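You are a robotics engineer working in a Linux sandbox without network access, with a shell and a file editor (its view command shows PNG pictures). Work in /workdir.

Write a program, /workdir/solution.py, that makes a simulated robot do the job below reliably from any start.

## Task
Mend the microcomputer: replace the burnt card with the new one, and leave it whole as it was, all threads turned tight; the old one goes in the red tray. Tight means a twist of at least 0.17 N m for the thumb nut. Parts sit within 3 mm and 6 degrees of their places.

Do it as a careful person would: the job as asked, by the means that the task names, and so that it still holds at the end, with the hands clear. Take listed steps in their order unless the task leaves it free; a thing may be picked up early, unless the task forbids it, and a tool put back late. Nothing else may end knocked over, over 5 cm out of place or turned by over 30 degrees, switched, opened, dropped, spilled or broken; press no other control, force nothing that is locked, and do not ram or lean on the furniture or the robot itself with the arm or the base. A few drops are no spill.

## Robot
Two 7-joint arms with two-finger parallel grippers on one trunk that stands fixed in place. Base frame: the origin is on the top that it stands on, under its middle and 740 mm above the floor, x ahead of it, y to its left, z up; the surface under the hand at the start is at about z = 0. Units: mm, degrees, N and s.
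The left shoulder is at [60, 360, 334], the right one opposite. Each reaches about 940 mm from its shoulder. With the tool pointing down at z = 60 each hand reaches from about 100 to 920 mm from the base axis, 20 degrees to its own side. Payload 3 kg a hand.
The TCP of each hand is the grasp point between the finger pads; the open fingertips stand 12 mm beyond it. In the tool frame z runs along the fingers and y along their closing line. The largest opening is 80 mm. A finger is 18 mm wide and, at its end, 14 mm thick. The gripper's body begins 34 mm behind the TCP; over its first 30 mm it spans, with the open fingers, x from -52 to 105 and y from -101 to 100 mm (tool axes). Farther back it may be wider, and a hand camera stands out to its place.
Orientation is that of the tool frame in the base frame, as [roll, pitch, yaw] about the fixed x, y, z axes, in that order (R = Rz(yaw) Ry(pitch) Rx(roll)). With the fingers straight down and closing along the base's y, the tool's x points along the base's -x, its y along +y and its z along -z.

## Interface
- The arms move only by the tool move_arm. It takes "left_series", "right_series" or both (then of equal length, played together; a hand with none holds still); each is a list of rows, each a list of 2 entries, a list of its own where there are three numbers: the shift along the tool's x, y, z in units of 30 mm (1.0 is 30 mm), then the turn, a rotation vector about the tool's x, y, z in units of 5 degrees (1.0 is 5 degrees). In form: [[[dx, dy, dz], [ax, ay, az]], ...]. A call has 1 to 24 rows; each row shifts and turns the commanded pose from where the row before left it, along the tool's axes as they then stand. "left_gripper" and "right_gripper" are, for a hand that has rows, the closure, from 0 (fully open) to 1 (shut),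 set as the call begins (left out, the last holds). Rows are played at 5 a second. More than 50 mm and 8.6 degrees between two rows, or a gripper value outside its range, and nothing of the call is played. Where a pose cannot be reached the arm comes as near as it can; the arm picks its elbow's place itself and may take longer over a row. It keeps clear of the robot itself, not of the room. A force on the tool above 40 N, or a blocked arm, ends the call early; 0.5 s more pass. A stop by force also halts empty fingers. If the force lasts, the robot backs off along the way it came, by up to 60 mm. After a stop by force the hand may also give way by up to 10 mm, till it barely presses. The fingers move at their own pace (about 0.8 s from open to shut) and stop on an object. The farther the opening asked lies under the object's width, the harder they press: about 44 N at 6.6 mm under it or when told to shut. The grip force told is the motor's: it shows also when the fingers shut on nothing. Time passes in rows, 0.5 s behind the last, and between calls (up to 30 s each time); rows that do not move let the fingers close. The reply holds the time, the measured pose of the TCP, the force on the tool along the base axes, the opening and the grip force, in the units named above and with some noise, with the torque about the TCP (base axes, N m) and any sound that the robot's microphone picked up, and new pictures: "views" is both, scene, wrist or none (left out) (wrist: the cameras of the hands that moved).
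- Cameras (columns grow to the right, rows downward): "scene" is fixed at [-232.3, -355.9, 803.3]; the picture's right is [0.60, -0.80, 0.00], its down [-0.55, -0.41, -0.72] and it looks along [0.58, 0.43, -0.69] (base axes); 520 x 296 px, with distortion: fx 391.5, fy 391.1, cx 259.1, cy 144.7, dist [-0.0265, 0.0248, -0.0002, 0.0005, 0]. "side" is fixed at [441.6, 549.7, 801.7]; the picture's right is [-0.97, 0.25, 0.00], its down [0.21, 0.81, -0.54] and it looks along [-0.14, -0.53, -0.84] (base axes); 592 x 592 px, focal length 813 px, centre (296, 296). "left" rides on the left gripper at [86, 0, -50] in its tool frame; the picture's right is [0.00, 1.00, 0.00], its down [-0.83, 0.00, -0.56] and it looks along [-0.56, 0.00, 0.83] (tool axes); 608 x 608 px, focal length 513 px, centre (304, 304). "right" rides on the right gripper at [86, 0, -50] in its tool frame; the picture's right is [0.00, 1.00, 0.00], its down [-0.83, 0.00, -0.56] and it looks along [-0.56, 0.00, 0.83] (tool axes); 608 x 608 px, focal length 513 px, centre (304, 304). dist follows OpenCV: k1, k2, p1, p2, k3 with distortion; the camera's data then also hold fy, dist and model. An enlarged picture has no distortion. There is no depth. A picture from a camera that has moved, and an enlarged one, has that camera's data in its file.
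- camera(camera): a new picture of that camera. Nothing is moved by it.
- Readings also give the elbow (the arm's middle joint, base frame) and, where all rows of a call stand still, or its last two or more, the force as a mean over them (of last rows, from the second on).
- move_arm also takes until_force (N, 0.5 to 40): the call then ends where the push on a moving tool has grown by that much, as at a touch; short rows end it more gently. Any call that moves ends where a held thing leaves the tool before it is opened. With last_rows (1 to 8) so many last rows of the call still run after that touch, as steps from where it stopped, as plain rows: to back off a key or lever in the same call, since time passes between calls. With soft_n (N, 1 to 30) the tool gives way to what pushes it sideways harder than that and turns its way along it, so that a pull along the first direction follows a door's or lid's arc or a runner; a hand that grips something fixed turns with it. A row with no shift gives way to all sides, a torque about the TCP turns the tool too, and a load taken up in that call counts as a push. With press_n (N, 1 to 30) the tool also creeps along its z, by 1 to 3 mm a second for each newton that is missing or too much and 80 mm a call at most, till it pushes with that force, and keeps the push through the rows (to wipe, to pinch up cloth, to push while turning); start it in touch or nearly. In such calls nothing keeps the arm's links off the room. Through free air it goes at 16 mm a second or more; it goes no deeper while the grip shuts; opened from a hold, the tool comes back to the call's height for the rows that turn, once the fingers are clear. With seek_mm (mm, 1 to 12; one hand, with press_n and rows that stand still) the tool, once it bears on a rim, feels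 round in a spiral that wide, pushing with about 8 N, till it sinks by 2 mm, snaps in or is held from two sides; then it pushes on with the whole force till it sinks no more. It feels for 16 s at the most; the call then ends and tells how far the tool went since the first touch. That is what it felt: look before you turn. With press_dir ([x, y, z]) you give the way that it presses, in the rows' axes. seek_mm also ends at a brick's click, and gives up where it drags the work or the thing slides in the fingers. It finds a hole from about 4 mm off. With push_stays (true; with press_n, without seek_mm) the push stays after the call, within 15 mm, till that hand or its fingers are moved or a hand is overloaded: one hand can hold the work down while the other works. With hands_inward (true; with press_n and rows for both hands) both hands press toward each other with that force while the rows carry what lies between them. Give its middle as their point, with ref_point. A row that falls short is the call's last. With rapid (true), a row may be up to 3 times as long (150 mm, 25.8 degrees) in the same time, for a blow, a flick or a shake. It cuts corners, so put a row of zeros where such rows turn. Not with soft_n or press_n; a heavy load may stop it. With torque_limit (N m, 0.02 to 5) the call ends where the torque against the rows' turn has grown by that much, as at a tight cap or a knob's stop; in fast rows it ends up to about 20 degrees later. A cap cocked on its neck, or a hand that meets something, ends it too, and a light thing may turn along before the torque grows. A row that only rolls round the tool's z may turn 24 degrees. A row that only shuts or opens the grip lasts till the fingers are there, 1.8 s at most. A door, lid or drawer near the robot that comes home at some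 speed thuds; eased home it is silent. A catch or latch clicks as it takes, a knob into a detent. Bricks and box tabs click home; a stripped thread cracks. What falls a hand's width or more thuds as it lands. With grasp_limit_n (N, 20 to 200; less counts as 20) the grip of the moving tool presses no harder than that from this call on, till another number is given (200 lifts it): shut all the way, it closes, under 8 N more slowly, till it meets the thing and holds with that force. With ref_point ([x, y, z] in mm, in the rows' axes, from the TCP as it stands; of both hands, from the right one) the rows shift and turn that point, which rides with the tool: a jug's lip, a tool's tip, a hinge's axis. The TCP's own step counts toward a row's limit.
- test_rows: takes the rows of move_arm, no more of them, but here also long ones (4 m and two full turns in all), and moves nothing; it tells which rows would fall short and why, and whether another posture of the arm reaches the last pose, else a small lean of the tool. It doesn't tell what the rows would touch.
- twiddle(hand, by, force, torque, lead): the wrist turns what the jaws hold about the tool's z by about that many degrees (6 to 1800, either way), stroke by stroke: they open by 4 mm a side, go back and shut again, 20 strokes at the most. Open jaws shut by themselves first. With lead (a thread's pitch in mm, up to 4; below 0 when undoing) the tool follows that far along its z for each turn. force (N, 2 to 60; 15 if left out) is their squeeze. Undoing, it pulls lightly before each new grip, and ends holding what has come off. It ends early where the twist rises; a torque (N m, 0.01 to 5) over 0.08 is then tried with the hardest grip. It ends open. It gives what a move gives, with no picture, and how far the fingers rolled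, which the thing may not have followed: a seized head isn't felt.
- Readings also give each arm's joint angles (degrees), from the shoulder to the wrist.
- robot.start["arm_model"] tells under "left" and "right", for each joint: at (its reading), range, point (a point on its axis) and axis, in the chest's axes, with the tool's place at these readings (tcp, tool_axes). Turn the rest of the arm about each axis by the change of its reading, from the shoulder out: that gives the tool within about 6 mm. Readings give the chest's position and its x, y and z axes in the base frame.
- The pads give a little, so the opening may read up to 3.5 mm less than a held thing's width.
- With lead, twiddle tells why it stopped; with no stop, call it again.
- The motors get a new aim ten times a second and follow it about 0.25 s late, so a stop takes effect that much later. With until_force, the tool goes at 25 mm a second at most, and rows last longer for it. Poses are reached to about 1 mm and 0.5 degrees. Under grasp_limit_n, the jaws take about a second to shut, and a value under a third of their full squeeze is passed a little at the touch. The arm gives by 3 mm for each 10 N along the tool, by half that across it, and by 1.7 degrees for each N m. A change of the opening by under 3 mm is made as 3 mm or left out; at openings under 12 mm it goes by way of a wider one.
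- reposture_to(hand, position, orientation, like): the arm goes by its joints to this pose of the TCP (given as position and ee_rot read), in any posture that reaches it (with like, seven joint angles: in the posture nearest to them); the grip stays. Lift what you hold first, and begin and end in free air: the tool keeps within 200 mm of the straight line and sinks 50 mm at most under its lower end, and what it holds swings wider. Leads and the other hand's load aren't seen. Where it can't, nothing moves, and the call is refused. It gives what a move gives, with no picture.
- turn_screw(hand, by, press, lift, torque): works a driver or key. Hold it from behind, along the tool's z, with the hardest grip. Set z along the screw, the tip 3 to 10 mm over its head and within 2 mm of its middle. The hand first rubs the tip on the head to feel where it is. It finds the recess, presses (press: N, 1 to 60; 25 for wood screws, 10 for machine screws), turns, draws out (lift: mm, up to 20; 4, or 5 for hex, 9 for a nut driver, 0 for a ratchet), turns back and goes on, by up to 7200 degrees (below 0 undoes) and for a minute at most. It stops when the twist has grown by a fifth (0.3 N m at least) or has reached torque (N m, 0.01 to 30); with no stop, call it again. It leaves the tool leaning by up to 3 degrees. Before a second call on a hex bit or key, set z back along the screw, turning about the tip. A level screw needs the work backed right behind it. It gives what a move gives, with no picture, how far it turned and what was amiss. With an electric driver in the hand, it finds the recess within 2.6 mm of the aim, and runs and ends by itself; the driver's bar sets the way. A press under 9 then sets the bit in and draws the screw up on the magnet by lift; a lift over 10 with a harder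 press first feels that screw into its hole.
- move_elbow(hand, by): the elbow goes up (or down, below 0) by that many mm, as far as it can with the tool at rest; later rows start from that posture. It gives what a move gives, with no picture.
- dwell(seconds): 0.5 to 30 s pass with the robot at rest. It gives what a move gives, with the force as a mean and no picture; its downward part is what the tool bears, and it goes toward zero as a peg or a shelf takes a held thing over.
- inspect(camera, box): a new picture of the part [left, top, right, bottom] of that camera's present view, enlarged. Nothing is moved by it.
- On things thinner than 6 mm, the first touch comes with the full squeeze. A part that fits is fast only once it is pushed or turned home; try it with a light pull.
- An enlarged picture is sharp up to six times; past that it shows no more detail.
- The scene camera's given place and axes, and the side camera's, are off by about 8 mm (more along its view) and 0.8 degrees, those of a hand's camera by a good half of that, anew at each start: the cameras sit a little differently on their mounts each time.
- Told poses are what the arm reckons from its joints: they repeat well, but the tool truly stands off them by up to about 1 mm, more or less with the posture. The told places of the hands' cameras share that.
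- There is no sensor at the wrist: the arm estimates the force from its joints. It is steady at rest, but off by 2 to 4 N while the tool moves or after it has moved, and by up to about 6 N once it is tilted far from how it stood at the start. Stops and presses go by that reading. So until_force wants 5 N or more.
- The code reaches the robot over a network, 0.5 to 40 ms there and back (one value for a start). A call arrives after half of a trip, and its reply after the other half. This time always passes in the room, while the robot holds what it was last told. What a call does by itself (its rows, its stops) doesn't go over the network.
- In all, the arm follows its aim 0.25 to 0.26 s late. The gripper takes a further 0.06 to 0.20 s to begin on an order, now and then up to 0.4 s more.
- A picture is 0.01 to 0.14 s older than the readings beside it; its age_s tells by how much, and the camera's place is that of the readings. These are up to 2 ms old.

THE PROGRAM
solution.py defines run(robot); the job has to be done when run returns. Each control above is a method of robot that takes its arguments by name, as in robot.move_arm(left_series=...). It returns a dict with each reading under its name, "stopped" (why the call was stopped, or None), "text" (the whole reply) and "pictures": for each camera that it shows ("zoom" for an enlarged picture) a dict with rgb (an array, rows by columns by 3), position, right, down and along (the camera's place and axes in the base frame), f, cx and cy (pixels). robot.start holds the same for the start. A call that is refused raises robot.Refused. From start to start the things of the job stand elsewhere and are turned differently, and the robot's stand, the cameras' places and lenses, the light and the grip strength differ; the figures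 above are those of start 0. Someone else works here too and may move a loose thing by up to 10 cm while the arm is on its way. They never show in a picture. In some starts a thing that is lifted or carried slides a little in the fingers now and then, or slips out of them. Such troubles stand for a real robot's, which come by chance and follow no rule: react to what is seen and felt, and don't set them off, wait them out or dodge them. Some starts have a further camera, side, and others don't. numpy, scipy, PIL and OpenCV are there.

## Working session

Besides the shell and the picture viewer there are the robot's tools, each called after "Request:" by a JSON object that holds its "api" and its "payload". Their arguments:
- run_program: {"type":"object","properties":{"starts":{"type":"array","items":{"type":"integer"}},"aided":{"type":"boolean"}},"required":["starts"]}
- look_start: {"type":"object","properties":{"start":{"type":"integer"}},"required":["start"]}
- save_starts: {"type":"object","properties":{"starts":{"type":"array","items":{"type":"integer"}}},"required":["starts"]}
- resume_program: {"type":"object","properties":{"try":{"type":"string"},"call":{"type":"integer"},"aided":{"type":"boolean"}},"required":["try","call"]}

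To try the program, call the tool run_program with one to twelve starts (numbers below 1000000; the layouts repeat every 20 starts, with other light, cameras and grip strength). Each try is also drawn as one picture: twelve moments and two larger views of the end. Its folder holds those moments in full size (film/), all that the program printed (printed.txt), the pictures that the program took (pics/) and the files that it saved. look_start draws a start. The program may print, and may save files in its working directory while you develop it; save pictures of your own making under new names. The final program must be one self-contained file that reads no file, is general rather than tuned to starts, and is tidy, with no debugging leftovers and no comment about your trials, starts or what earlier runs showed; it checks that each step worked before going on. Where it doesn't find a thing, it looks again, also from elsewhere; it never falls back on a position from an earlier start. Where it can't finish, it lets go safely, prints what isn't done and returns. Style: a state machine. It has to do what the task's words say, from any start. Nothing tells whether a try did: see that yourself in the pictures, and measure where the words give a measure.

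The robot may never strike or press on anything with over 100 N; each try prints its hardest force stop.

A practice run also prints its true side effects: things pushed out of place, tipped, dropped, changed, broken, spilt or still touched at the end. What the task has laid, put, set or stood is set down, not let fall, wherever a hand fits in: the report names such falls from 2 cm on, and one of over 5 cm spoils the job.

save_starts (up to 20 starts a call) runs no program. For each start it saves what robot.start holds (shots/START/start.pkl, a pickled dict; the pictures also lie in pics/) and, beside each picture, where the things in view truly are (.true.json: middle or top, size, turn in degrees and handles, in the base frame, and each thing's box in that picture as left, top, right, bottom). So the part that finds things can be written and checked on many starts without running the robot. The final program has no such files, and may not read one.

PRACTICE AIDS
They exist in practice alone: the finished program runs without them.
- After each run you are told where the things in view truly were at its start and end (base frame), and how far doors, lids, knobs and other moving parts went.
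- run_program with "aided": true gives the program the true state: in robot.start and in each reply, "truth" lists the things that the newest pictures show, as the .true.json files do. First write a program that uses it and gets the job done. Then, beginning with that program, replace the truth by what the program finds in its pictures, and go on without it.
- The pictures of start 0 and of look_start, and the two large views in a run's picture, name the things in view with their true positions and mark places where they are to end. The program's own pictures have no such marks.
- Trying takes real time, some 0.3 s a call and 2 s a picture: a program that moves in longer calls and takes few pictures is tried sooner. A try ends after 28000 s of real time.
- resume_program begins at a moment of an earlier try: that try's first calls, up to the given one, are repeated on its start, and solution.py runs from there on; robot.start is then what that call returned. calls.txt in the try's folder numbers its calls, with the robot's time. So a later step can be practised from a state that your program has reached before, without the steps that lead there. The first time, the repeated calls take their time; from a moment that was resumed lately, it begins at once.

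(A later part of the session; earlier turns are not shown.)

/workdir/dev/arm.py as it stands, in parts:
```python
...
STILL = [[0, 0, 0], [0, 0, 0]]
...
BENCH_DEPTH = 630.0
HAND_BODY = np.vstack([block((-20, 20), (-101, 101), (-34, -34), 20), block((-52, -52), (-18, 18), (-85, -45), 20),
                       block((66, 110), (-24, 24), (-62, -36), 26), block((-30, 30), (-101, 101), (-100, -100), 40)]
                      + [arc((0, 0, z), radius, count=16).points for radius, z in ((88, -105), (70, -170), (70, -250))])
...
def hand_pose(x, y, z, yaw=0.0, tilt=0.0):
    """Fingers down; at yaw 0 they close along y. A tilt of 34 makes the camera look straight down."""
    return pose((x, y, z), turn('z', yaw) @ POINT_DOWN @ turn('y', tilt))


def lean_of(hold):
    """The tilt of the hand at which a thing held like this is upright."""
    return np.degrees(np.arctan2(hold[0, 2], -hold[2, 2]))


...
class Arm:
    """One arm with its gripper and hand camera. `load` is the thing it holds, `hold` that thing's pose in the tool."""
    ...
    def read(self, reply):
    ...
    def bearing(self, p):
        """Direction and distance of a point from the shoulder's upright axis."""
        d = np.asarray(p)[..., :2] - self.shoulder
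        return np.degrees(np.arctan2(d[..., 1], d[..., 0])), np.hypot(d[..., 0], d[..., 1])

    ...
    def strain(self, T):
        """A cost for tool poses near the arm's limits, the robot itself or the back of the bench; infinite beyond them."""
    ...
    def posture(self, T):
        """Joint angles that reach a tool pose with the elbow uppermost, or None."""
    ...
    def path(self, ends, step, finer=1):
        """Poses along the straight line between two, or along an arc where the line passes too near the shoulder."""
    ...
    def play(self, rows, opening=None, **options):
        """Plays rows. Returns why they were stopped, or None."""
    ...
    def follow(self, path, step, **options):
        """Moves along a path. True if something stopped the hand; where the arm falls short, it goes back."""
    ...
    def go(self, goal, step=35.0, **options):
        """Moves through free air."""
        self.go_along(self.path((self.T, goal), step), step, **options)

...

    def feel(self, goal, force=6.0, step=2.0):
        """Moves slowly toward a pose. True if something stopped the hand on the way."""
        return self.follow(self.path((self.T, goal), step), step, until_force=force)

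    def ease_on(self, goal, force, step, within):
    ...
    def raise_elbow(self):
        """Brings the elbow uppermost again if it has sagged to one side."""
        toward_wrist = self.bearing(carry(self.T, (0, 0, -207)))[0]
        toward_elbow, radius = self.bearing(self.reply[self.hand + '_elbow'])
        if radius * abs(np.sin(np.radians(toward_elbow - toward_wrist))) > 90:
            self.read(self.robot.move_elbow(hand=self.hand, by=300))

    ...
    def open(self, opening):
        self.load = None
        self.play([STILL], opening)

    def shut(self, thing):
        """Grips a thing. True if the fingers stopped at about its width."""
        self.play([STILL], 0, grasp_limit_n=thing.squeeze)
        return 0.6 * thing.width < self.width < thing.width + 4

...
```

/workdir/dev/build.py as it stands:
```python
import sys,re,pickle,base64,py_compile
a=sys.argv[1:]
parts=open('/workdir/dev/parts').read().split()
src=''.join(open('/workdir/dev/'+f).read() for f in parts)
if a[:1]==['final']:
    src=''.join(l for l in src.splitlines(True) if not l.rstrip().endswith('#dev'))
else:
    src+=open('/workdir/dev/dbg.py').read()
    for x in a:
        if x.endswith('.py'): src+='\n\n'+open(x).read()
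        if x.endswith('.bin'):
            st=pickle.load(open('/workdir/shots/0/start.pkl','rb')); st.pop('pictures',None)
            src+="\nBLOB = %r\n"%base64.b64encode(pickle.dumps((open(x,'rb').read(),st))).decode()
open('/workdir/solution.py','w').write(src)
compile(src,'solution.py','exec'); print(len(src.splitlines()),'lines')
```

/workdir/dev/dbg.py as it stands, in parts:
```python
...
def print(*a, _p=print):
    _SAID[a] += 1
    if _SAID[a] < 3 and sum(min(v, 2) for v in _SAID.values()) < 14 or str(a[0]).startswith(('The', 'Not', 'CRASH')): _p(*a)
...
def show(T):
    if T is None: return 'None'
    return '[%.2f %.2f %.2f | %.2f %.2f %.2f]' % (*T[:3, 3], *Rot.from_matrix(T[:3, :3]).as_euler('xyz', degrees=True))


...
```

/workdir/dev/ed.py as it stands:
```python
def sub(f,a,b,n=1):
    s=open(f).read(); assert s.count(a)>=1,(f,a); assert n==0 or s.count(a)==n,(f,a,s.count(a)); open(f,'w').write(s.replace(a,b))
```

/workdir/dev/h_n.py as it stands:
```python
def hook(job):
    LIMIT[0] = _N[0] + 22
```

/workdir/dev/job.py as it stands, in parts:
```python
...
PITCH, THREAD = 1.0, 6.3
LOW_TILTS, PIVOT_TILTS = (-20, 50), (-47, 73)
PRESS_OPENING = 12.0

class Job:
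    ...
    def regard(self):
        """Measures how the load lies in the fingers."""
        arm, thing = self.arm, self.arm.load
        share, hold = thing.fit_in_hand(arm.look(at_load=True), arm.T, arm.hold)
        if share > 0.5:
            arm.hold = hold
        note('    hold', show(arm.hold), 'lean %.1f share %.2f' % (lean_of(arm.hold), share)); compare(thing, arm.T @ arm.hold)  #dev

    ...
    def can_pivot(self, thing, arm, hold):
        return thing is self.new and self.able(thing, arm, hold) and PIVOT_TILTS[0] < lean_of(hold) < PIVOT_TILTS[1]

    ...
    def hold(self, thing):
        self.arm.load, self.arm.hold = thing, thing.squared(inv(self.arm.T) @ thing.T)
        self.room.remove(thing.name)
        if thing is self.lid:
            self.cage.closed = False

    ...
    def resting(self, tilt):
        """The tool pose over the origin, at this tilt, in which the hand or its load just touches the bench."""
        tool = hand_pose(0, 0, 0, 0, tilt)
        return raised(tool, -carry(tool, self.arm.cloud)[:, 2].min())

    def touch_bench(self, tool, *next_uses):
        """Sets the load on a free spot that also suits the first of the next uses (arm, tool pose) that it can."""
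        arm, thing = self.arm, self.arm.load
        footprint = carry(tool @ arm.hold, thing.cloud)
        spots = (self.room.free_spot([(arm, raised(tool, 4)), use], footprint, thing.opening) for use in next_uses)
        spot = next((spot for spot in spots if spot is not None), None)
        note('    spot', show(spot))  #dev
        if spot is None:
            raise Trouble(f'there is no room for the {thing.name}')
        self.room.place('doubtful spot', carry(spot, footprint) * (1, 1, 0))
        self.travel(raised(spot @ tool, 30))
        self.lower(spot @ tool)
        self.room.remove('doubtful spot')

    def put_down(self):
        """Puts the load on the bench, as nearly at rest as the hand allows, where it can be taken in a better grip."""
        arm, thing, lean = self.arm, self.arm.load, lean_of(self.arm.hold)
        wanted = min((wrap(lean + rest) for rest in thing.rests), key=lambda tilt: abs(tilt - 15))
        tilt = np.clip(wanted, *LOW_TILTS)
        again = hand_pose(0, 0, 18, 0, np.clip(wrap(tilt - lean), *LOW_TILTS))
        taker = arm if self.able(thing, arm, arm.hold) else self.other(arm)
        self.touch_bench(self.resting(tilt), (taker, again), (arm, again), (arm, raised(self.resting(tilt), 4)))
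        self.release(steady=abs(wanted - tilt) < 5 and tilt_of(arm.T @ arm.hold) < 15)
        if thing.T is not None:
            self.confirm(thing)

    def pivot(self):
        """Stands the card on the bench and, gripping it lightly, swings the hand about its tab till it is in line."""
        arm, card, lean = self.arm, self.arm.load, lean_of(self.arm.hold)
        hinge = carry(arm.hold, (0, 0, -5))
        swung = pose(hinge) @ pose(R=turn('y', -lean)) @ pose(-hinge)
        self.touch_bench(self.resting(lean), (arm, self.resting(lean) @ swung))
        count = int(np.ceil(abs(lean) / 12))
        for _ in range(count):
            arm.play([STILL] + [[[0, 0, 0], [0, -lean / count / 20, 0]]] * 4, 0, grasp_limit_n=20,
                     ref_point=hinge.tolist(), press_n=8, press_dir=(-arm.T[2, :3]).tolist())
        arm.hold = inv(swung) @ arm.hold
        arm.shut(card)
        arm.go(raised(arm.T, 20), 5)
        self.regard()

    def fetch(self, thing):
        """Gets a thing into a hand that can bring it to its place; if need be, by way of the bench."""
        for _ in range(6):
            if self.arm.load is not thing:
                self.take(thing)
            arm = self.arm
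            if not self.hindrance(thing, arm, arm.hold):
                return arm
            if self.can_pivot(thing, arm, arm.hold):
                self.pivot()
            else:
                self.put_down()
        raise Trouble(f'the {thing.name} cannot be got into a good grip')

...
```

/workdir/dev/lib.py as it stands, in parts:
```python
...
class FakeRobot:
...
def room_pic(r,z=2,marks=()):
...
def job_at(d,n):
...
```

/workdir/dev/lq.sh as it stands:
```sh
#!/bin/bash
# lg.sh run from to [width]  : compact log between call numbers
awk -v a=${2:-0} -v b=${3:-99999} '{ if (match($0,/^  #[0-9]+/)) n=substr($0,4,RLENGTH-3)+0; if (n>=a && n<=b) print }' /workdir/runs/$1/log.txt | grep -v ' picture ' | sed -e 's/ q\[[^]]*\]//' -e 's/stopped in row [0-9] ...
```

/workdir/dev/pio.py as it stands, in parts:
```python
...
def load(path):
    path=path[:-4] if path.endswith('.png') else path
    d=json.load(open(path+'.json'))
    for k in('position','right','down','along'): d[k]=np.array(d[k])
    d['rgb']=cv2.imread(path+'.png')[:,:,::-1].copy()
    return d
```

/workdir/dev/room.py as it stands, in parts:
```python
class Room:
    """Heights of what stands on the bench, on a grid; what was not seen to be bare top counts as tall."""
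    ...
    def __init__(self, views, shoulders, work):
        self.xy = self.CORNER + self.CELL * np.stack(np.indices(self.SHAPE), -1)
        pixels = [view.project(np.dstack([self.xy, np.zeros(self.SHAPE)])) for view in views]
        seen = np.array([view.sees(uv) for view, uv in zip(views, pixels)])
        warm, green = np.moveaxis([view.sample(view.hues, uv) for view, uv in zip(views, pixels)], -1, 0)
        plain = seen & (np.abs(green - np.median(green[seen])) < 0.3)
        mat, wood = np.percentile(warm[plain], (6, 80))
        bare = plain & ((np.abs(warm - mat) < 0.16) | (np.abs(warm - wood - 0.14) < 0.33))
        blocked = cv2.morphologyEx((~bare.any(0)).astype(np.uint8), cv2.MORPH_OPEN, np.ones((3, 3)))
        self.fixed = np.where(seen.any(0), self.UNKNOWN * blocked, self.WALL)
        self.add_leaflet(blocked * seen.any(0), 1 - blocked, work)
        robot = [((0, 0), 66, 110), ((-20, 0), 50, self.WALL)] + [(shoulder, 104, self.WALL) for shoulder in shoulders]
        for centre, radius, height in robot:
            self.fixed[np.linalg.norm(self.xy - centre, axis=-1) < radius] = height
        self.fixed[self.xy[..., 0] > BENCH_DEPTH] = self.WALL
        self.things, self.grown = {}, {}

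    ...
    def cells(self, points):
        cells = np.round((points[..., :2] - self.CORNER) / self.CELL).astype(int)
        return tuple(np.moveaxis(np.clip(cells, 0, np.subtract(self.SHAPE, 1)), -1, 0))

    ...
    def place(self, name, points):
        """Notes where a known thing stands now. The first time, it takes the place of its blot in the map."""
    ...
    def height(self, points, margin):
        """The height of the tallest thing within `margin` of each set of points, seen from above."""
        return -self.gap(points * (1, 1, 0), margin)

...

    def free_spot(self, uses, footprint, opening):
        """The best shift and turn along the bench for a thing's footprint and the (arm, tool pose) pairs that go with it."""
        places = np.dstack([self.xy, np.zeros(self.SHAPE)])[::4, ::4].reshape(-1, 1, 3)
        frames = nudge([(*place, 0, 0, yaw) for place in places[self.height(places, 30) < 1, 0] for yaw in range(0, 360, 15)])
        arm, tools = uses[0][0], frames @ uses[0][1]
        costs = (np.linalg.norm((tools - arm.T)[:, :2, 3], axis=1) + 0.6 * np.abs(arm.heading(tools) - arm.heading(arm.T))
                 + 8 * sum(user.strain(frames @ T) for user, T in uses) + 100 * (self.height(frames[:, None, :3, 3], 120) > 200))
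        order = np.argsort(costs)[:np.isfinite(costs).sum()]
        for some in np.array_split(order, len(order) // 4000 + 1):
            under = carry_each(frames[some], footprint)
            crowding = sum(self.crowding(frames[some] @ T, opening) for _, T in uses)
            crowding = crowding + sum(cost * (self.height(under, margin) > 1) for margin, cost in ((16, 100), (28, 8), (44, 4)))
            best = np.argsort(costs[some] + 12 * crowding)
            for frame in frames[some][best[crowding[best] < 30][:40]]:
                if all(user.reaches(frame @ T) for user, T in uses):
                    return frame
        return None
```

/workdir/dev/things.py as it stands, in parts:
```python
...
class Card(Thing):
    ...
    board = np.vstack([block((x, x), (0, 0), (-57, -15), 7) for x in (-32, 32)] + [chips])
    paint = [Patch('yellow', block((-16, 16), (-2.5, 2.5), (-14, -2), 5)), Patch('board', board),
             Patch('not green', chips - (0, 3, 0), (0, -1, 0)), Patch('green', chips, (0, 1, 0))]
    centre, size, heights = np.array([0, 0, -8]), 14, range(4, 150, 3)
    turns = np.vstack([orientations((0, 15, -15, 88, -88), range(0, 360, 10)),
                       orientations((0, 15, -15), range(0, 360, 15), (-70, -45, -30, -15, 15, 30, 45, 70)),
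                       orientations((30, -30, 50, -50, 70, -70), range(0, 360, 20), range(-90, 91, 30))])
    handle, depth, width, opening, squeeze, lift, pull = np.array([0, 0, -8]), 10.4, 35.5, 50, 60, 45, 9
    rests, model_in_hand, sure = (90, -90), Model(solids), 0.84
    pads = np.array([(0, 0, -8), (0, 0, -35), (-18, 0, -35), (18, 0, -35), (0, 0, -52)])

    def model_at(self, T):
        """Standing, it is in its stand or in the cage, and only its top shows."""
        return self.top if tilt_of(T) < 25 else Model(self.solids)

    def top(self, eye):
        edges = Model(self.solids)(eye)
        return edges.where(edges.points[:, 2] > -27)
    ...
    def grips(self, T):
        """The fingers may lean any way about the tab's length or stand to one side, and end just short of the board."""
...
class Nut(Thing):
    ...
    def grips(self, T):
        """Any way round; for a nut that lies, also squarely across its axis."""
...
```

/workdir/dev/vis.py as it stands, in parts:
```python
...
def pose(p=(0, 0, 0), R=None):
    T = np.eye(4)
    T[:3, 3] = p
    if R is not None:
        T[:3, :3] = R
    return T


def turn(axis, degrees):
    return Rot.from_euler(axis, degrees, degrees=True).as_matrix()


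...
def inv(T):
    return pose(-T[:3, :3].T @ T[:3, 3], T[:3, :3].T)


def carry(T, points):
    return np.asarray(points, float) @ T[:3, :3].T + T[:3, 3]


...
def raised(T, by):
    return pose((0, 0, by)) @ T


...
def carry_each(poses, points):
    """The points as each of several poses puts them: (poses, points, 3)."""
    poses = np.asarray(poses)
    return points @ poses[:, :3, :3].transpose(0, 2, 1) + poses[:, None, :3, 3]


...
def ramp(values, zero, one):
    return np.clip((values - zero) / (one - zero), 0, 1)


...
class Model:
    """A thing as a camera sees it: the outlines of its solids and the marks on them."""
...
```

```bash
cd /workdir/dev && ./py <<'EOF'
from ed import sub
sub('room.py','''+ 100 * (self.height(frames[:, None, :3, 3], 120) > 200))''','''+ self.overhang(frames))''')
sub('room.py','''    def free_spot(self''','''    def overhang(self, frames):
        """A cost for working at places so near to something tall that the forearm may brush it."""
        low = np.uint8((self.fixed < 150) | (self.fixed == self.WALL))
        room = self.CELL * cv2.distanceTransform(low, cv2.DIST_L2, 5)[self.cells(frames[:, :3, 3])]
        return 500 * ramp(room, 230, 130)

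    def free_spot(self''')
EOF
cat > t20.py <<'EOF'
import glob,re
ims=[]
for d in sorted(glob.glob('/workdir/runs/02[35]_start1[01]?')):
    d=d.split('/')[-1]
    L=open(f'/workdir/runs/{d}/log.txt').read()
    m=re.search(r'STATE put the lid aside call (\d+)',L)
    if not m: continue
    job=job_at(d,int(m.group(1)))
    job.room.fixed[job.room.xy[...,0]>BENCH_DEPTH]=Room.WALL
    arm=job.arm=job.left; lid=job.lid
    grip=min(lid.grips(lid.T),key=lambda T:arm.strain(T))
    arm.T=grip; arm.width=14; job.hold(lid)
    tool=job.resting(0); again=hand_pose(0,0,18,0,0)
    t=time.time()
    fp=carry(tool@arm.hold,lid.cloud)
    spot=job.room.free_spot([(arm,raised(tool,4)),(arm,again)],fp,lid.opening)
    old=re.findall(r'spot (\[.*\])',L[m.start():])[:1]
    print(d,'cage',job.cage.T[:2,3].round(),'old',old,'new',show(spot),'over',job.room.overhang(spot[None]).round(),'t %.1f'%(time.time()-t))
    job.room.place('lid',carry(spot,fp))
    ims.append(room_pic(job.room,1))
while len(ims)%4: ims.append(ims[0]*0)
cv2.imwrite('/tmp/m.png',np.vstack([np.hstack(ims[i:i+4]) for i in range(0,len(ims),4)]))
EOF
./py < t20.py
```

```text
023_start100 cage [281. -10.] old ['[532.00 468.00 0.00 | 0.00 0.00 -90.00]'] new [516.00 500.00 0.00 | 0.00 0.00 -135.00] over [238.] t 0.6
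023_start101 cage [179.  39.] old ['[436.00 516.00 0.00 | 0.00 0.00 -90.00]'] new [436.00 580.00 0.00 | 0.00 0.00 -75.00] over [130.] t 0.2
023_start102 cage [281.  90.] old ['[452.00 260.00 0.00 | 0.00 0.00 -90.00]'] new [404.00 324.00 0.00 | 0.00 0.00 -30.00] over [0.] t 0.3
023_start103 cage [231. -11.] old ['[388.00 -92.00 0.00 | 0.00 0.00 -60.00]'] new [484.00 452.00 0.00 | 0.00 0.00 -75.00] over [0.] t 0.2
023_start104 cage [279. -10.] old ['[372.00 308.00 0.00 | 0.00 0.00 -105.00]'] new [324.00 228.00 0.00 | 0.00 0.00 -30.00] over [167.] t 0.3
023_start105 cage [229. -10.] old ['[436.00 340.00 0.00 | 0.00 0.00 -90.00]'] new [116.00 -140.00 0.00 | 0.00 0.00 -90.00] over [0.] t 0.2
023_start106 cage [279. -11.] old ['[420.00 148.00 0.00 | 0.00 0.00 -90.00]'] new [404.00 196.00 0.00 | 0.00 0.00 -75.00] over [47.] t 0.3
023_start107 cage [281.  89.] old ['[420.00 308.00 0.00 | 0.00 0.00 -75.00]'] new [420.00 308.00 0.00 | 0.00 0.00 -75.00] over [0.] t 0.3
023_start108 cage [230. -60.] old ['[356.00 228.00 0.00 | 0.00 0.00 -90.00]'] new [484.00 404.00 0.00 | 0.00 0.00 -90.00] over [0.] t 0.2
023_start109 cage [181.  40.] old ['[452.00 356.00 0.00 | 0.00 0.00 -90.00]'] new [452.00 452.00 0.00 | 0.00 0.00 -90.00] over [0.] t 0.2
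023_start110 cage [280.  90.] old ['[500.00 468.00 0.00 | 0.00 0.00 -90.00]'] new [500.00 532.00 0.00 | 0.00 0.00 -75.00] over [150.] t 0.2
023_start111 cage [280.  -9.] old ['[388.00 276.00 0.00 | 0.00 0.00 -90.00]'] new [372.00 324.00 0.00 | 0.00 0.00 -45.00] over [11.] t 0.2
025_start112 cage [231.  38.] old ['[452.00 388.00 0.00 | 0.00 0.00 -90.00]'] new [468.00 452.00 0.00 | 0.00 0.00 -90.00] over [0.] t 0.2
025_start113 cage [279.  39.] old ['[532.00 500.00 0.00 | 0.00 0.00 -75.00]'] new [452.00 -108.00 0.00 | 0.00 0.00 -90.00] over [271.] t 0.2
025_start114 cage [229.  -9.] old ['[436.00 276.00 0.00 | 0.00 0.00 -75.00]'] new [116.00 -140.00 0.00 | 0.00 0.00 -90.00] over [0.] t 0.3
025_start115 cage [180. -11.] old ['[436.00 340.00 0.00 | 0.00 0.00 -75.00]'] new [452.00 436.00 0.00 | 0.00 0.00 -90.00] over [0.] t 0.2
025_start116 cage [280.  89.] old ['[420.00 372.00 0.00 | 0.00 0.00 -90.00]'] new [388.00 388.00 0.00 | 0.00 0.00 -90.00] over [0.] t 0.3
025_start117 cage [229.  40.] old ['[388.00 356.00 0.00 | 0.00 0.00 -105.00]'] new [484.00 500.00 0.00 | 0.00 0.00 -75.00] over [11.] t 0.2
025_start118 cage [230.  89.] old ['[484.00 532.00 0.00 | 0.00 0.00 -90.00]'] new [-60.00 -172.00 0.00 | 0.00 0.00 -60.00] over [0.] t 0.2
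025_start119 cage [231.  90.] old ['[436.00 452.00 0.00 | 0.00 0.00 -90.00]'] new [484.00 516.00 0.00 | 0.00 0.00 -45.00] over [58.] t 0.2
```

View /tmp/m.png

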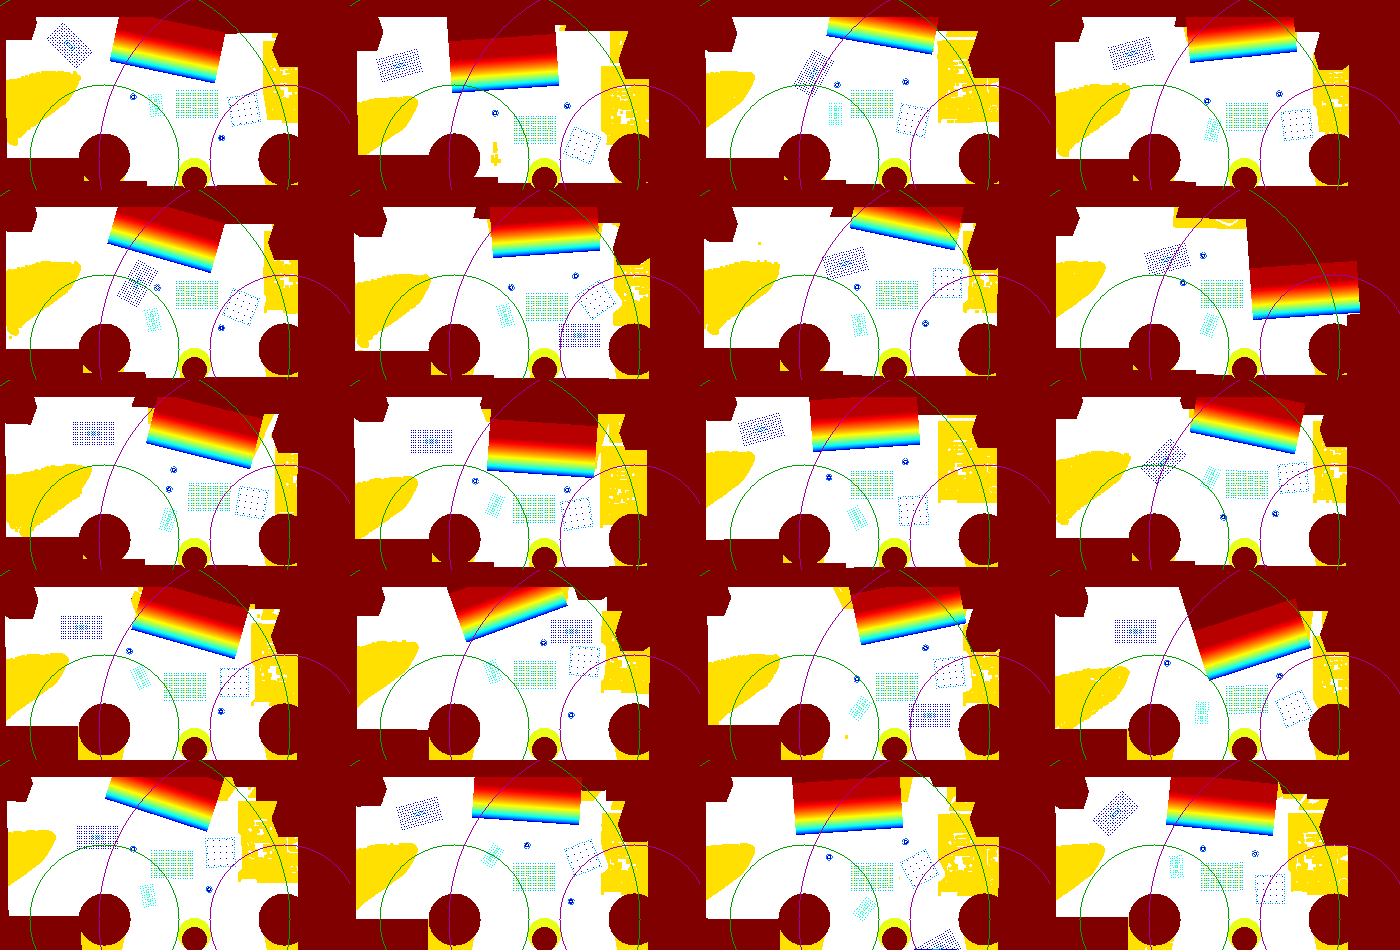

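```bash
cd /workdir/dev && ./py <<'EOF'
from ed import sub
sub('room.py','''        low = np.uint8((self.fixed < 150) | (self.fixed == self.WALL))
        room = self.CELL * cv2.distanceTransform(low, cv2.DIST_L2, 5)[self.cells(frames[:, :3, 3])]
        return 500 * ramp(room, 230, 130)
''','''        to_wall, to_leaflet = (self.CELL * cv2.distanceTransform(np.uint8(~tall), cv2.DIST_L2, 5)[self.cells(frames[:, :3, 3])]
                               for tall in (self.fixed == self.WALL, (self.fixed > 150) & (self.fixed < self.WALL)))
        return 400 * ramp(to_wall, 150, 100) + 300 * ramp(to_leaflet, 215, 140)
''')
sub('room.py','''        self.fixed[self.xy[..., 0] > BENCH_DEPTH] = self.WALL
''','''        self.fixed[(self.xy[..., 0] < -40) | (self.xy[..., 0] > BENCH_DEPTH)] = self.WALL
''')
EOF
sed -i 's/job.room.fixed\[job.room.xy\[...,0\]>BENCH_DEPTH\]/job.room.fixed[(job.room.xy[...,0]>BENCH_DEPTH)|(job.room.xy[...,0]<-40)]/' t20.py; ./py < t20.py
```

```text
023_start100 cage [281. -10.] old ['[532.00 468.00 0.00 | 0.00 0.00 -90.00]'] new [356.00 356.00 0.00 | 0.00 0.00 -150.00] over [154.] t 0.8
023_start101 cage [179.  39.] old ['[436.00 516.00 0.00 | 0.00 0.00 -90.00]'] new [436.00 532.00 0.00 | 0.00 0.00 -90.00] over [247.] t 0.2
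023_start102 cage [281.  90.] old ['[452.00 260.00 0.00 | 0.00 0.00 -90.00]'] new [420.00 324.00 0.00 | 0.00 0.00 -45.00] over [0.] t 0.3
023_start103 cage [231. -11.] old ['[388.00 -92.00 0.00 | 0.00 0.00 -60.00]'] new [484.00 436.00 0.00 | 0.00 0.00 -90.00] over [16.] t 0.3
023_start104 cage [279. -10.] old ['[372.00 308.00 0.00 | 0.00 0.00 -105.00]'] new [356.00 292.00 0.00 | 0.00 0.00 -105.00] over [125.] t 0.3
023_start105 cage [229. -10.] old ['[436.00 340.00 0.00 | 0.00 0.00 -90.00]'] new [468.00 436.00 0.00 | 0.00 0.00 -75.00] over [0.] t 0.3
023_start106 cage [279. -11.] old ['[420.00 148.00 0.00 | 0.00 0.00 -90.00]'] new [404.00 196.00 0.00 | 0.00 0.00 -75.00] over [0.] t 0.4
023_start107 cage [281.  89.] old ['[420.00 308.00 0.00 | 0.00 0.00 -75.00]'] new [420.00 308.00 0.00 | 0.00 0.00 -75.00] over [0.] t 0.3
023_start108 cage [230. -60.] old ['[356.00 228.00 0.00 | 0.00 0.00 -90.00]'] new [468.00 372.00 0.00 | 0.00 0.00 -90.00] over [19.] t 0.3
023_start109 cage [181.  40.] old ['[452.00 356.00 0.00 | 0.00 0.00 -90.00]'] new [452.00 436.00 0.00 | 0.00 0.00 -90.00] over [0.] t 0.3
023_start110 cage [280.  90.] old ['[500.00 468.00 0.00 | 0.00 0.00 -90.00]'] new [340.00 452.00 0.00 | 0.00 0.00 -60.00] over [89.] t 0.3
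023_start111 cage [280.  -9.] old ['[388.00 276.00 0.00 | 0.00 0.00 -90.00]'] new [372.00 292.00 0.00 | 0.00 0.00 -90.00] over [20.] t 0.3
025_start112 cage [231.  38.] old ['[452.00 388.00 0.00 | 0.00 0.00 -90.00]'] new [452.00 436.00 0.00 | 0.00 0.00 -90.00] over [0.] t 0.3
025_start113 cage [279.  39.] old ['[532.00 500.00 0.00 | 0.00 0.00 -75.00]'] new [452.00 -108.00 0.00 | 0.00 0.00 -90.00] over [289.] t 0.3
025_start114 cage [229.  -9.] old ['[436.00 276.00 0.00 | 0.00 0.00 -75.00]'] new [436.00 356.00 0.00 | 0.00 0.00 -90.00] over [4.] t 0.3
025_start115 cage [180. -11.] old ['[436.00 340.00 0.00 | 0.00 0.00 -75.00]'] new [452.00 420.00 0.00 | 0.00 0.00 -90.00] over [0.] t 0.2
025_start116 cage [280.  89.] old ['[420.00 372.00 0.00 | 0.00 0.00 -90.00]'] new [388.00 340.00 0.00 | 0.00 0.00 -30.00] over [0.] t 0.3
025_start117 cage [229.  40.] old ['[388.00 356.00 0.00 | 0.00 0.00 -105.00]'] new [484.00 484.00 0.00 | 0.00 0.00 -90.00] over [29.] t 0.2
025_start118 cage [230.  89.] old ['[484.00 532.00 0.00 | 0.00 0.00 -90.00]'] new [468.00 516.00 0.00 | 0.00 0.00 -90.00] over [300.] t 0.4
025_start119 cage [231.  90.] old ['[436.00 452.00 0.00 | 0.00 0.00 -90.00]'] new [452.00 500.00 0.00 | 0.00 0.00 -90.00] over [26.] t 0.2
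```

```bash
cd /workdir/dev && ./py <<'EOF'
arm=Arm(FakeRobot(),'left')
def joints(arm,angles):
    T=pose(); P=[]
    turns = Rot.from_rotvec(arm.axes * np.subtract(angles, arm.home_angles)[:, None], degrees=True)
    for pivot,R in zip(arm.pivots,turns.as_matrix()):
        P.append(carry(T,pivot)); T=T@pose(pivot-R@pivot,R)
    return np.array(P),T@arm.home
for q in ([12,23,-25,149,45,13,-145],[27,23,-17,151,45,9,-123],[15,24,-30,141,37,20,-139]):
    P,T=joints(arm,q)
    w=arm.bearing(carry(T,(0,0,-207)))[0]; e,r=arm.bearing(P[3])
    print(P[3].round(),P[4].round(),P[6].round(),show(T),'offset %.0f'%(r*np.sin(np.radians(e-w))), arm.posture(T).round())
import glob,re
offs=[]
for f in glob.glob('/workdir/runs/02[35]_start1[01]?/log.txt'):
    L=open(f).read()
    print(f[-16:-8],L.count('raise_elbow'),end='; ')
EOF
```

```text
[255. 354. 595.] [388. 442. 237.] [440. 515. 131.] [440.60 515.95 30.71 | 179.40 -0.47 90.37] offset -79 [ -23.   19.    0.  152.   -2.    8. -111.]
[246. 292. 594.] [379. 309. 225.] [454. 358. 119.] [455.06 357.69 18.85 | 179.46 -0.10 90.30] offset -66 [  0.  21.   0. 154.  -1.   5. -88.]
[258. 350. 593.] [434. 461. 261.] [496. 526. 156.] [499.36 526.63 55.64 | 178.35 -0.26 88.76] offset -80 [ -21.   20.   -0.  143.    1.   15. -113.]
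start108 1; start105 0; start113 0; start101 1; start119 0; start117 1; start109 1; start118 1; start102 0; start110 1; start103 1; start111 0; start116 1; start114 1; start115 30; start106 0; start104 0; start112 0; start100 0; start107 8; 
```

```bash
cd /workdir/dev && ./py <<'EOF'
from ed import sub
sub('arm.py','toward_wrist))) > 90:','toward_wrist))) > 50:')
sub('arm.py','''    def feel(self, goal, force=6.0, step=2.0):
        """Moves slowly toward a pose. True if something stopped the hand on the way."""
        return self.follow(self.path((self.T, goal), step), step, until_force=force)
''','''    def feel(self, goal, force=6.0, step=2.0, **options):
        """Moves slowly toward a pose. True if something stopped the hand on the way."""
        return self.follow(self.path((self.T, goal), step), step, until_force=force, **options)
''')
sub('things.py','''    rests, model_in_hand, sure = (90, -90), Model(solids), 0.84
''','''    rests, leans, model_in_hand, sure = (90, -90), (-17, 28), Model(solids), 0.84
''')
sub('job.py','''LOW_TILTS, PIVOT_TILTS = (-20, 50), (-47, 73)
''','''LOW_TILTS, PIVOT_LEANS, SLANT = (-20, 50), (-32, 57), 15.0
''')
sub('job.py','''PIVOT_TILTS[0] < lean_of(hold) < PIVOT_TILTS[1]''','''PIVOT_LEANS[0] < lean_of(hold) < PIVOT_LEANS[1]''')
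sub('job.py','''    def touch_bench(self, tool, *next_uses):
        """Sets the load on a free spot that also suits the first of the next uses (arm, tool pose) that it can."""
        arm, thing = self.arm, self.arm.load
        footprint = carry(tool @ arm.hold, thing.cloud)
''','''    def touch_bench(self, tool, footprint, *next_uses):
        """Sets the load on a free spot that also suits the first of the next uses (arm, tool pose) that it can."""
        arm, thing = self.arm, self.arm.load
''')
sub('job.py','''        self.touch_bench(self.resting(tilt), (taker, again), (arm, again), (arm, raised(self.resting(tilt), 4)))
''','''        tool = self.resting(tilt)
        self.touch_bench(tool, carry(tool @ arm.hold, thing.cloud), (taker, again), (arm, again), (arm, raised(tool, 4)))
''')
s=open('job.py').read()
a=s.index('    def pivot(self):'); b=s.index('    def fetch(self')
s=s[:a]+'''    def pivot(self):
        """Trails the card's lower edge over the bench, sinking slowly, so that it swings into line in a light grip."""
        arm, card, lean = self.arm, self.arm.load, lean_of(self.arm.hold)
        way = np.sign(lean)
        start, hinge = self.resting(lean + way * SLANT), pose(carry(arm.hold, (0, 0, -5)))
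        height = (start @ hinge)[2, 3]
        length = height / np.cos(np.radians(SLANT))
        sink = min(height - length * np.cos(np.radians(abs(lean) + SLANT)), carry(start, HAND_BODY)[:, 2].min() - 10)
        end = pose((4 * way * sink, 0, -sink)) @ start
        self.touch_bench(start, carry_each([start @ arm.hold, end @ arm.hold], card.cloud).reshape(-1, 3), (arm, end))
        touch = arm.T
        arm.play([STILL], 0, grasp_limit_n=20)
        arm.feel(touch @ inv(start) @ end, 25, 2.5)
        swing = np.degrees(np.arccos(min((height + arm.z - touch[2, 3]) / length, 1))) - SLANT
        arm.hold = hinge @ pose(R=turn('y', way * swing)) @ inv(hinge) @ arm.hold
        arm.shut(card)
        arm.go(raised(arm.T, 30), 5)
        self.regard()

'''+s[b:]
open('job.py','w').write(s)
EOF
./py <<'EOF'
job=job_at('025_start115',321)
arm=job.arm; print(arm.hand,arm.load.name,lean_of(arm.hold))
hinge=pose(carry(arm.hold,(0,0,-5)))
print(lean_of(hinge@pose(R=turn('y',10))@inv(hinge)@arm.hold))
start=job.resting(65); print(show(start),show(start@arm.hold), carry(start@arm.hold,(0,0,-70)))
EOF
./lq.sh 025_start115 300 345 170
```

```text
left new card 49.80936372534827
39.80936372534827
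[0.00 0.00 69.81 | 180.00 -65.00 180.00] [-12.15 -1.45 68.40 | 15.19 -1.41 89.87] [-30.48   0.26   0.86]
#300 t555.0 L pivot<fetch<insert p[418.0 469.9 61.6] y-60.0 F[0.6, 1.2, 0.6] T-0.07 w35.3 hardest press of base, trunk or arm so far: 43 N | stops so far: 2
#301 t556.6 L pivot<fetch<insert p[417.4 471.4 57.1] y-59.7 F[0.6, 1.1, 0.8] T-0.08 w35.3 hardest press of base, trunk or arm so far: 43 N | stops so far: 2
#302 t558.1 L pivot<fetch<insert p[416.1 473.3 51.1] y-60.0 F[-0.4, -0.9, -1.5] T-0.06 w35.3 hardest press of base, trunk or arm so far: 43 N | stops so far: 2
#303 t559.6 L pivot<fetch<insert p[415.3 475.3 41.2] y-60.1 F[1.1, 0.3, 0.9] T-0.18 w35.3 hardest press of base, trunk or arm so far: 43 N | stops so far: 2
#304 t560.9 L shut<pivot<fetch p[415.3 475.4 41.1] y-60.1 F[1.2, 0.1, 1.0] T-0.17 w35.0 hardest press of base, trunk or arm so far: 43 N | stops so far: 2
#305 t562.9 L go<pivot<fetch p[415.8 476.1 61.6] y-60.0 F[0.0, -1.9, -0.8] T-0.13 w35.0 hardest press of base, trunk or arm so far: 43 N | stops so far: 2
hold [11.64 -2.08 3.87 | 134.48 0.46 89.51] lean 45.5 share 0.87
AT new card [421.  463.8  33.2] yaw 30.5 tilt 45.3
spot [420 468 0 | 0 0 -60]
#307 t564.2 L go<rise<travel p[415.5 476.1 97.6] y-60.1 F[-0.6, -0.5, -1.9] T-0.19 w35.0 hardest press of base, trunk or arm so far: 43 N | stops so far: 2
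#308 t566.7 L travel<touch_bench<pivot p[420.1 467.5 105.4] y-60.0 F[1.9, 2.0, 0.9] T0.2 w35.0 hardest press of base, trunk or arm so far: 43 N | stops so far: 2
#309 t568.2 L raise_elbow<travel<touch_bench p[419.5 467.6 105.6] y-59.8 F[1.8, 0.6, 1.2] T0.16 w35.0 left hand out of reach, approached as far as the arm can: row 1 | ha
#310 t569.5 L go<descend<travel p[419.9 468.3 94.9] y-59.9 F[0.3, 2.2, 1.4] T0.16 w35.0 hardest press of base, trunk or arm so far: 43 N | stops so far: 2
#311 t571.1 L feel<lower<touch_bench p[419.8 467.7 74.4] y-60.1 F[2.6, 0.4, 0.0] T0.12 w35.0 hardest press of base, trunk or arm so far: 43 N | stops so far: 2
#312 t573.6 L feel<lower<touch_bench p[420.4 467.4 67.0] y-60.1 F[1.8, 0.0, 1.3] T0.17 w35.0 hardest press of base, trunk or arm so far: 43 N | stops so far: 2 | TOUCH
#313 t575.1 L pivot<fetch<insert p[420.2 467.9 64.3] y-60.2 F[1.9, -0.5, 1.1] T0.08 w35.3 hardest press of base, trunk or arm so far: 43 N | stops so far: 2
#314 t576.6 L pivot<fetch<insert p[419.9 468.0 58.8] y-60.1 F[-0.4, -0.3, 1.1] T-0.1 w35.3 hardest press of base, trunk or arm so far: 43 N | stops so far: 2
#315 t578.1 L pivot<fetch<insert p[420.0 467.8 53.2] y-60.3 F[2.0, 0.1, -0.5] T-0.02 w35.3 hardest press of base, trunk or arm so far: 43 N | stops so far: 2
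#316 t579.6 L pivot<fetch<insert p[419.7 468.7 46.2] y-60.0 F[0.2, 1.2, 0.9] T-0.07 w35.3 hardest press of base, trunk or arm so far: 43 N | stops so far: 2
#317 t580.8 L shut<pivot<fetch p[419.7 468.8 46.0] y-60.0 F[0.2, 1.4, 1.0] T-0.07 w35.0 hardest press of base, trunk or arm so far: 43 N | stops so far: 2
#318 t582.3 L go<pivot<fetch p[419.5 468.1 66.0] y-60.0 F[1.2, 0.2, -0.5] T-0.11 w35.0 hardest press of base, trunk or arm so far: 43 N | stops so far: 2
hold [7.16 -1.81 6.76 | 135.09 0.34 89.49] lean 44.9 share 0.83
AT new card [426.8 452.3  34.4] yaw 30.5 tilt 44.6
TROUBLE put the new card in its slot the new card cannot be got into a good grip
#320 t587.1 L feel<lift<back_off p[419.8 468.9 110.5] y-59.9 F[1.4, 1.3, 0.0] T-0.1 w35.0 hardest press of base, trunk or arm so far: 43 N | stops so far: 2
hold [3.85 -1.45 11.61 | 130.18 0.72 88.78] lean 49.8 share 0.95
AT new card [430.6 448.9  76.2] yaw 31.3 tilt 49.5
STATE put the new card in its slot call 321
spot [420 468 0 | 0 0 -60]
#322 t589.6 L travel<touch_bench<pivot p[420.5 467.4 117.1] y-60.2 F[2.0, 0.7, -1.0] T0.07 w35.0 hardest press of base, trunk or arm so far: 43 N | stops so far: 2
#323 t590.7 L go<descend<travel p[419.3 468.0 105.4] y-60.2 F[1.5, 0.8, 2.2] T0.21 w35.0 hardest press of base, trunk or arm so far: 43 N | stops so far: 2
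#324 t592.3 L feel<lower<touch_bench p[420.3 467.9 85.2] y-59.9 F[2.3, -0.2, 0.6] T0.09 w35.0 hardest press of base, trunk or arm so far: 43 N | stops so far: 2
#325 t596.1 L feel<lower<touch_bench p[420.2 468.5 67.5] y-59.9 F[2.7, 1.4, 3.0] T0.23 w35.0 hardest press of base, trunk or arm so far: 43 N | stops so far: 2 | TOUCH
#326 t597.7 L pivot<fetch<insert p[419.1 469.3 65.2] y-59.9 F[1.6, -1.1, 1.3] T-0.03 w35.3 hardest press of base, trunk or arm so far: 43 N | stops so far: 2
#327 t599.2 L pivot<fetch<insert p[417.9 471.0 61.9] y-59.8 F[1.3, -0.8, -0.1] T0.1 w35.3 hardest press of base, trunk or arm so far: 43 N | stops so far: 2
#328 t600.7 L pivot<fetch<insert p[417.1 472.9 56.0] y-59.9 F[-1.5, 0.7, 1.0] T-0.21 w35.3 hardest press of base, trunk or arm so far: 43 N | stops so far: 2
#329 t602.2 L pivot<fetch<insert p[416.4 474.0 48.8] y-59.7 F[1.0, -1.0, 0.3] T-0.15 w35.3 hardest press of base, trunk or arm so far: 43 N | stops so far: 2
#330 t603.7 L pivot<fetch<insert p[416.0 476.3 40.3] y-59.9 F[0.0, 0.8, 0.2] T-0.07 w35.3 hardest press of base, trunk or arm so far: 43 N | stops so far: 2
#331 t604.9 L shut<pivot<fetch p[415.6 475.9 40.1] y-59.9 F[0.4, 0.4, 0.5] T-0.04 w35.0 hardest press of base, trunk or arm so far: 43 N | stops so far: 2
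#332 t607.0 L go<pivot<fetch p[416.4 476.4 60.6] y-59.9 F[-0.3, 0.9, -1.5] T-0.14 w35.0 hardest press of base, trunk or arm so far: 43 N | stops so far: 2
hold [12.88 -0.69 2.51 | 134.37 0.51 89.31] lean 45.6 share 0.95
AT new card [422.3 465.7  33.6] yaw 30.8 tilt 45.7
spot [420 484 0 | 0 0 -60]
#334 t608.4 L go<rise<travel p[416.1 476.3 96.0] y-59.9 F[0.3, 0.4, -1.0] T-0.1 w35.0 hardest press of base, trunk or arm so far: 43 N | stops so far: 2
#335 t610.3 L travel<touch_bench<pivot p[420.0 483.7 104.3] y-60.0 F[0.6, 1.9, 0.5] T0.17 w35.0 hardest press of base, trunk or arm so far: 43 N | stops so far: 2
#336 t612.0 L raise_elbow<travel<touch_bench p[420.4 483.8 104.0] y-60.1 F[0.6, 0.8, 0.2] T0.09 w35.0 left hand out of reach, approached as far as the arm can: row 1 | ha
#337 t613.1 L go<descend<travel p[420.3 483.9 92.9] y-60.1 F[1.0, 1.4, 1.2] T0.15 w35.0 hardest press of base, trunk or arm so far: 43 N | stops so far: 2
#338 t614.4 L feel<lower<touch_bench p[420.0 483.9 73.1] y-59.9 F[3.3, 1.6, -0.6] T0.19 w35.0 hardest press of base, trunk or arm so far: 43 N | stops so far: 2
#339 t616.5 L feel<lower<touch_bench p[419.9 484.7 66.6] y-59.9 F[0.8, 2.3, -0.1] T0.22 w35.0 hardest press of base, trunk or arm so far: 43 N | stops so far: 2 | TOUCH
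#340 t618.0 L pivot<fetch<insert p[420.0 483.9 64.0] y-59.6 F[-0.7, 0.0, 1.3] T-0.07 w35.3 hardest press of base, trunk or arm so far: 43 N | stops so far: 2
#341 t619.6 L pivot<fetch<insert p[420.3 483.1 59.7] y-59.9 F[0.0, 1.0, 1.6] T-0.1 w35.3 hardest press of base, trunk or arm so far: 43 N | stops so far: 2
#342 t621.1 L pivot<fetch<insert p[419.5 483.5 54.6] y-59.6 F[0.4, -0.4, -0.2] T-0.12 w35.3 hardest press of base, trunk or arm so far: 43 N | stops so far: 2
#343 t622.6 L pivot<fetch<insert p[419.6 484.0 45.4] y-59.9 F[1.6, 2.6, -0.2] T-0.25 w35.3 hardest press of base, trunk or arm so far: 43 N | stops so far: 2
#344 t623.3 L shut<pivot<fetch p[420.1 483.5 45.1] y-59.9 F[2.4, 1.3, 1.2] T-0.17 w35.0 hardest press of base, trunk or arm so far: 43 N | stops so far: 2
#345 t624.6 L go<pivot<fetch p[420.1 483.4 64.7] y-59.9 F[0.8, 0.9, -0.8] T-0.17 w35.0 hardest press of base, trunk or arm so far: 43 N | stops so far: 2
```

```bash
cd /workdir/dev && sed -i 's/+ 22/+ 45/' h_n.py && python build.py ../runs/025_start115/state_0321.bin h_n.py
```

```text
2097 lines
```

Request:
{"api": "resume_program", "payload": {"try": "025_start115", "call": 321, "aided": true}}

```text
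start 115: the program ran to its end; ended at 667 s after 45 calls; force stops 0; side effects: cage lid is still touched; picture: runs/026_start115/film.png
truly, at the start (base frame, mm): cage lid middle [180.0, -10.0, 115.0], turned -90.0 degrees; processor card middle [180.0, 32.0, 66.0], turned -90.0 degrees; new card middle [128.0, 171.0, 41.0], turned -86.0 degrees; program card middle [180.0, -24.0, 66.0], turned -90.0 degrees; serial card middle [180.0, -52.0, 66.0], turned -90.0 degrees; thumb nut middle [180.0, 62.0, 114.0], turned -90.0 degrees; thumb nut middle [180.0, -82.0, 114.0], turned -90.0 degrees; burnt card middle [180.0, 4.0, 66.0], turned -90.0 degrees; red tray top [140.0, -199.0, 4.0], turned 114.0 degrees; leaflet middle [417.0, -26.0, 133.0], turned -72.0 degrees; leaflet middle [540.0, -520.0, 133.0], turned -90.0 degrees; white rig board middle [323.0, -360.0, 11.0], turned -88.0 degrees
truly, at the end (base frame, mm): cage lid middle [182.0, -11.0, 157.0], turned -90.0 degrees; processor card middle [179.0, 31.0, 66.0], turned -90.0 degrees; new card middle [179.0, 3.0, 66.0], turned -90.0 degrees; program card middle [180.0, -25.0, 66.0], turned -90.0 degrees; serial card middle [180.0, -53.0, 66.0], turned -90.0 degrees; thumb nut middle [324.0, 309.0, 9.0], turned -39.0 degrees; thumb nut middle [274.0, -140.0, 9.0], turned -45.0 degrees; burnt card middle [146.0, -214.0, 7.0], turned -74.0 degrees; red tray top [140.0, -199.0, 4.0], turned 114.0 degrees; card cage middle [179.0, -11.0, 58.0], turned -90.0 degrees; card stand middle [128.0, 172.0, 22.0], turned -86.0 degrees; red tray middle [140.0, -199.0, 13.0], turned -66.0 degrees; leaflet middle [425.0, -35.0, 133.0], turned -74.0 degrees; red rig board middle [233.0,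 -360.0, 11.0], turned -93.0 degrees; black cartridge middle [170.0, -976.0, 9.0], turned -84.0 degrees; white rig board middle [323.0, -360.0, 11.0], turned -88.0 degrees
truly, parts that move: white kit box left back ear turns from 90 (shut) to 0 (open) degrees: 0 at the start, 0 to 0 on the way, 0 at the end; white kit box left side turns from 90 (shut) to 0 (open) degrees: 0 at the start, 0 to 0 on the way, 0 at the end
CRASH RuntimeError('call limit')
```

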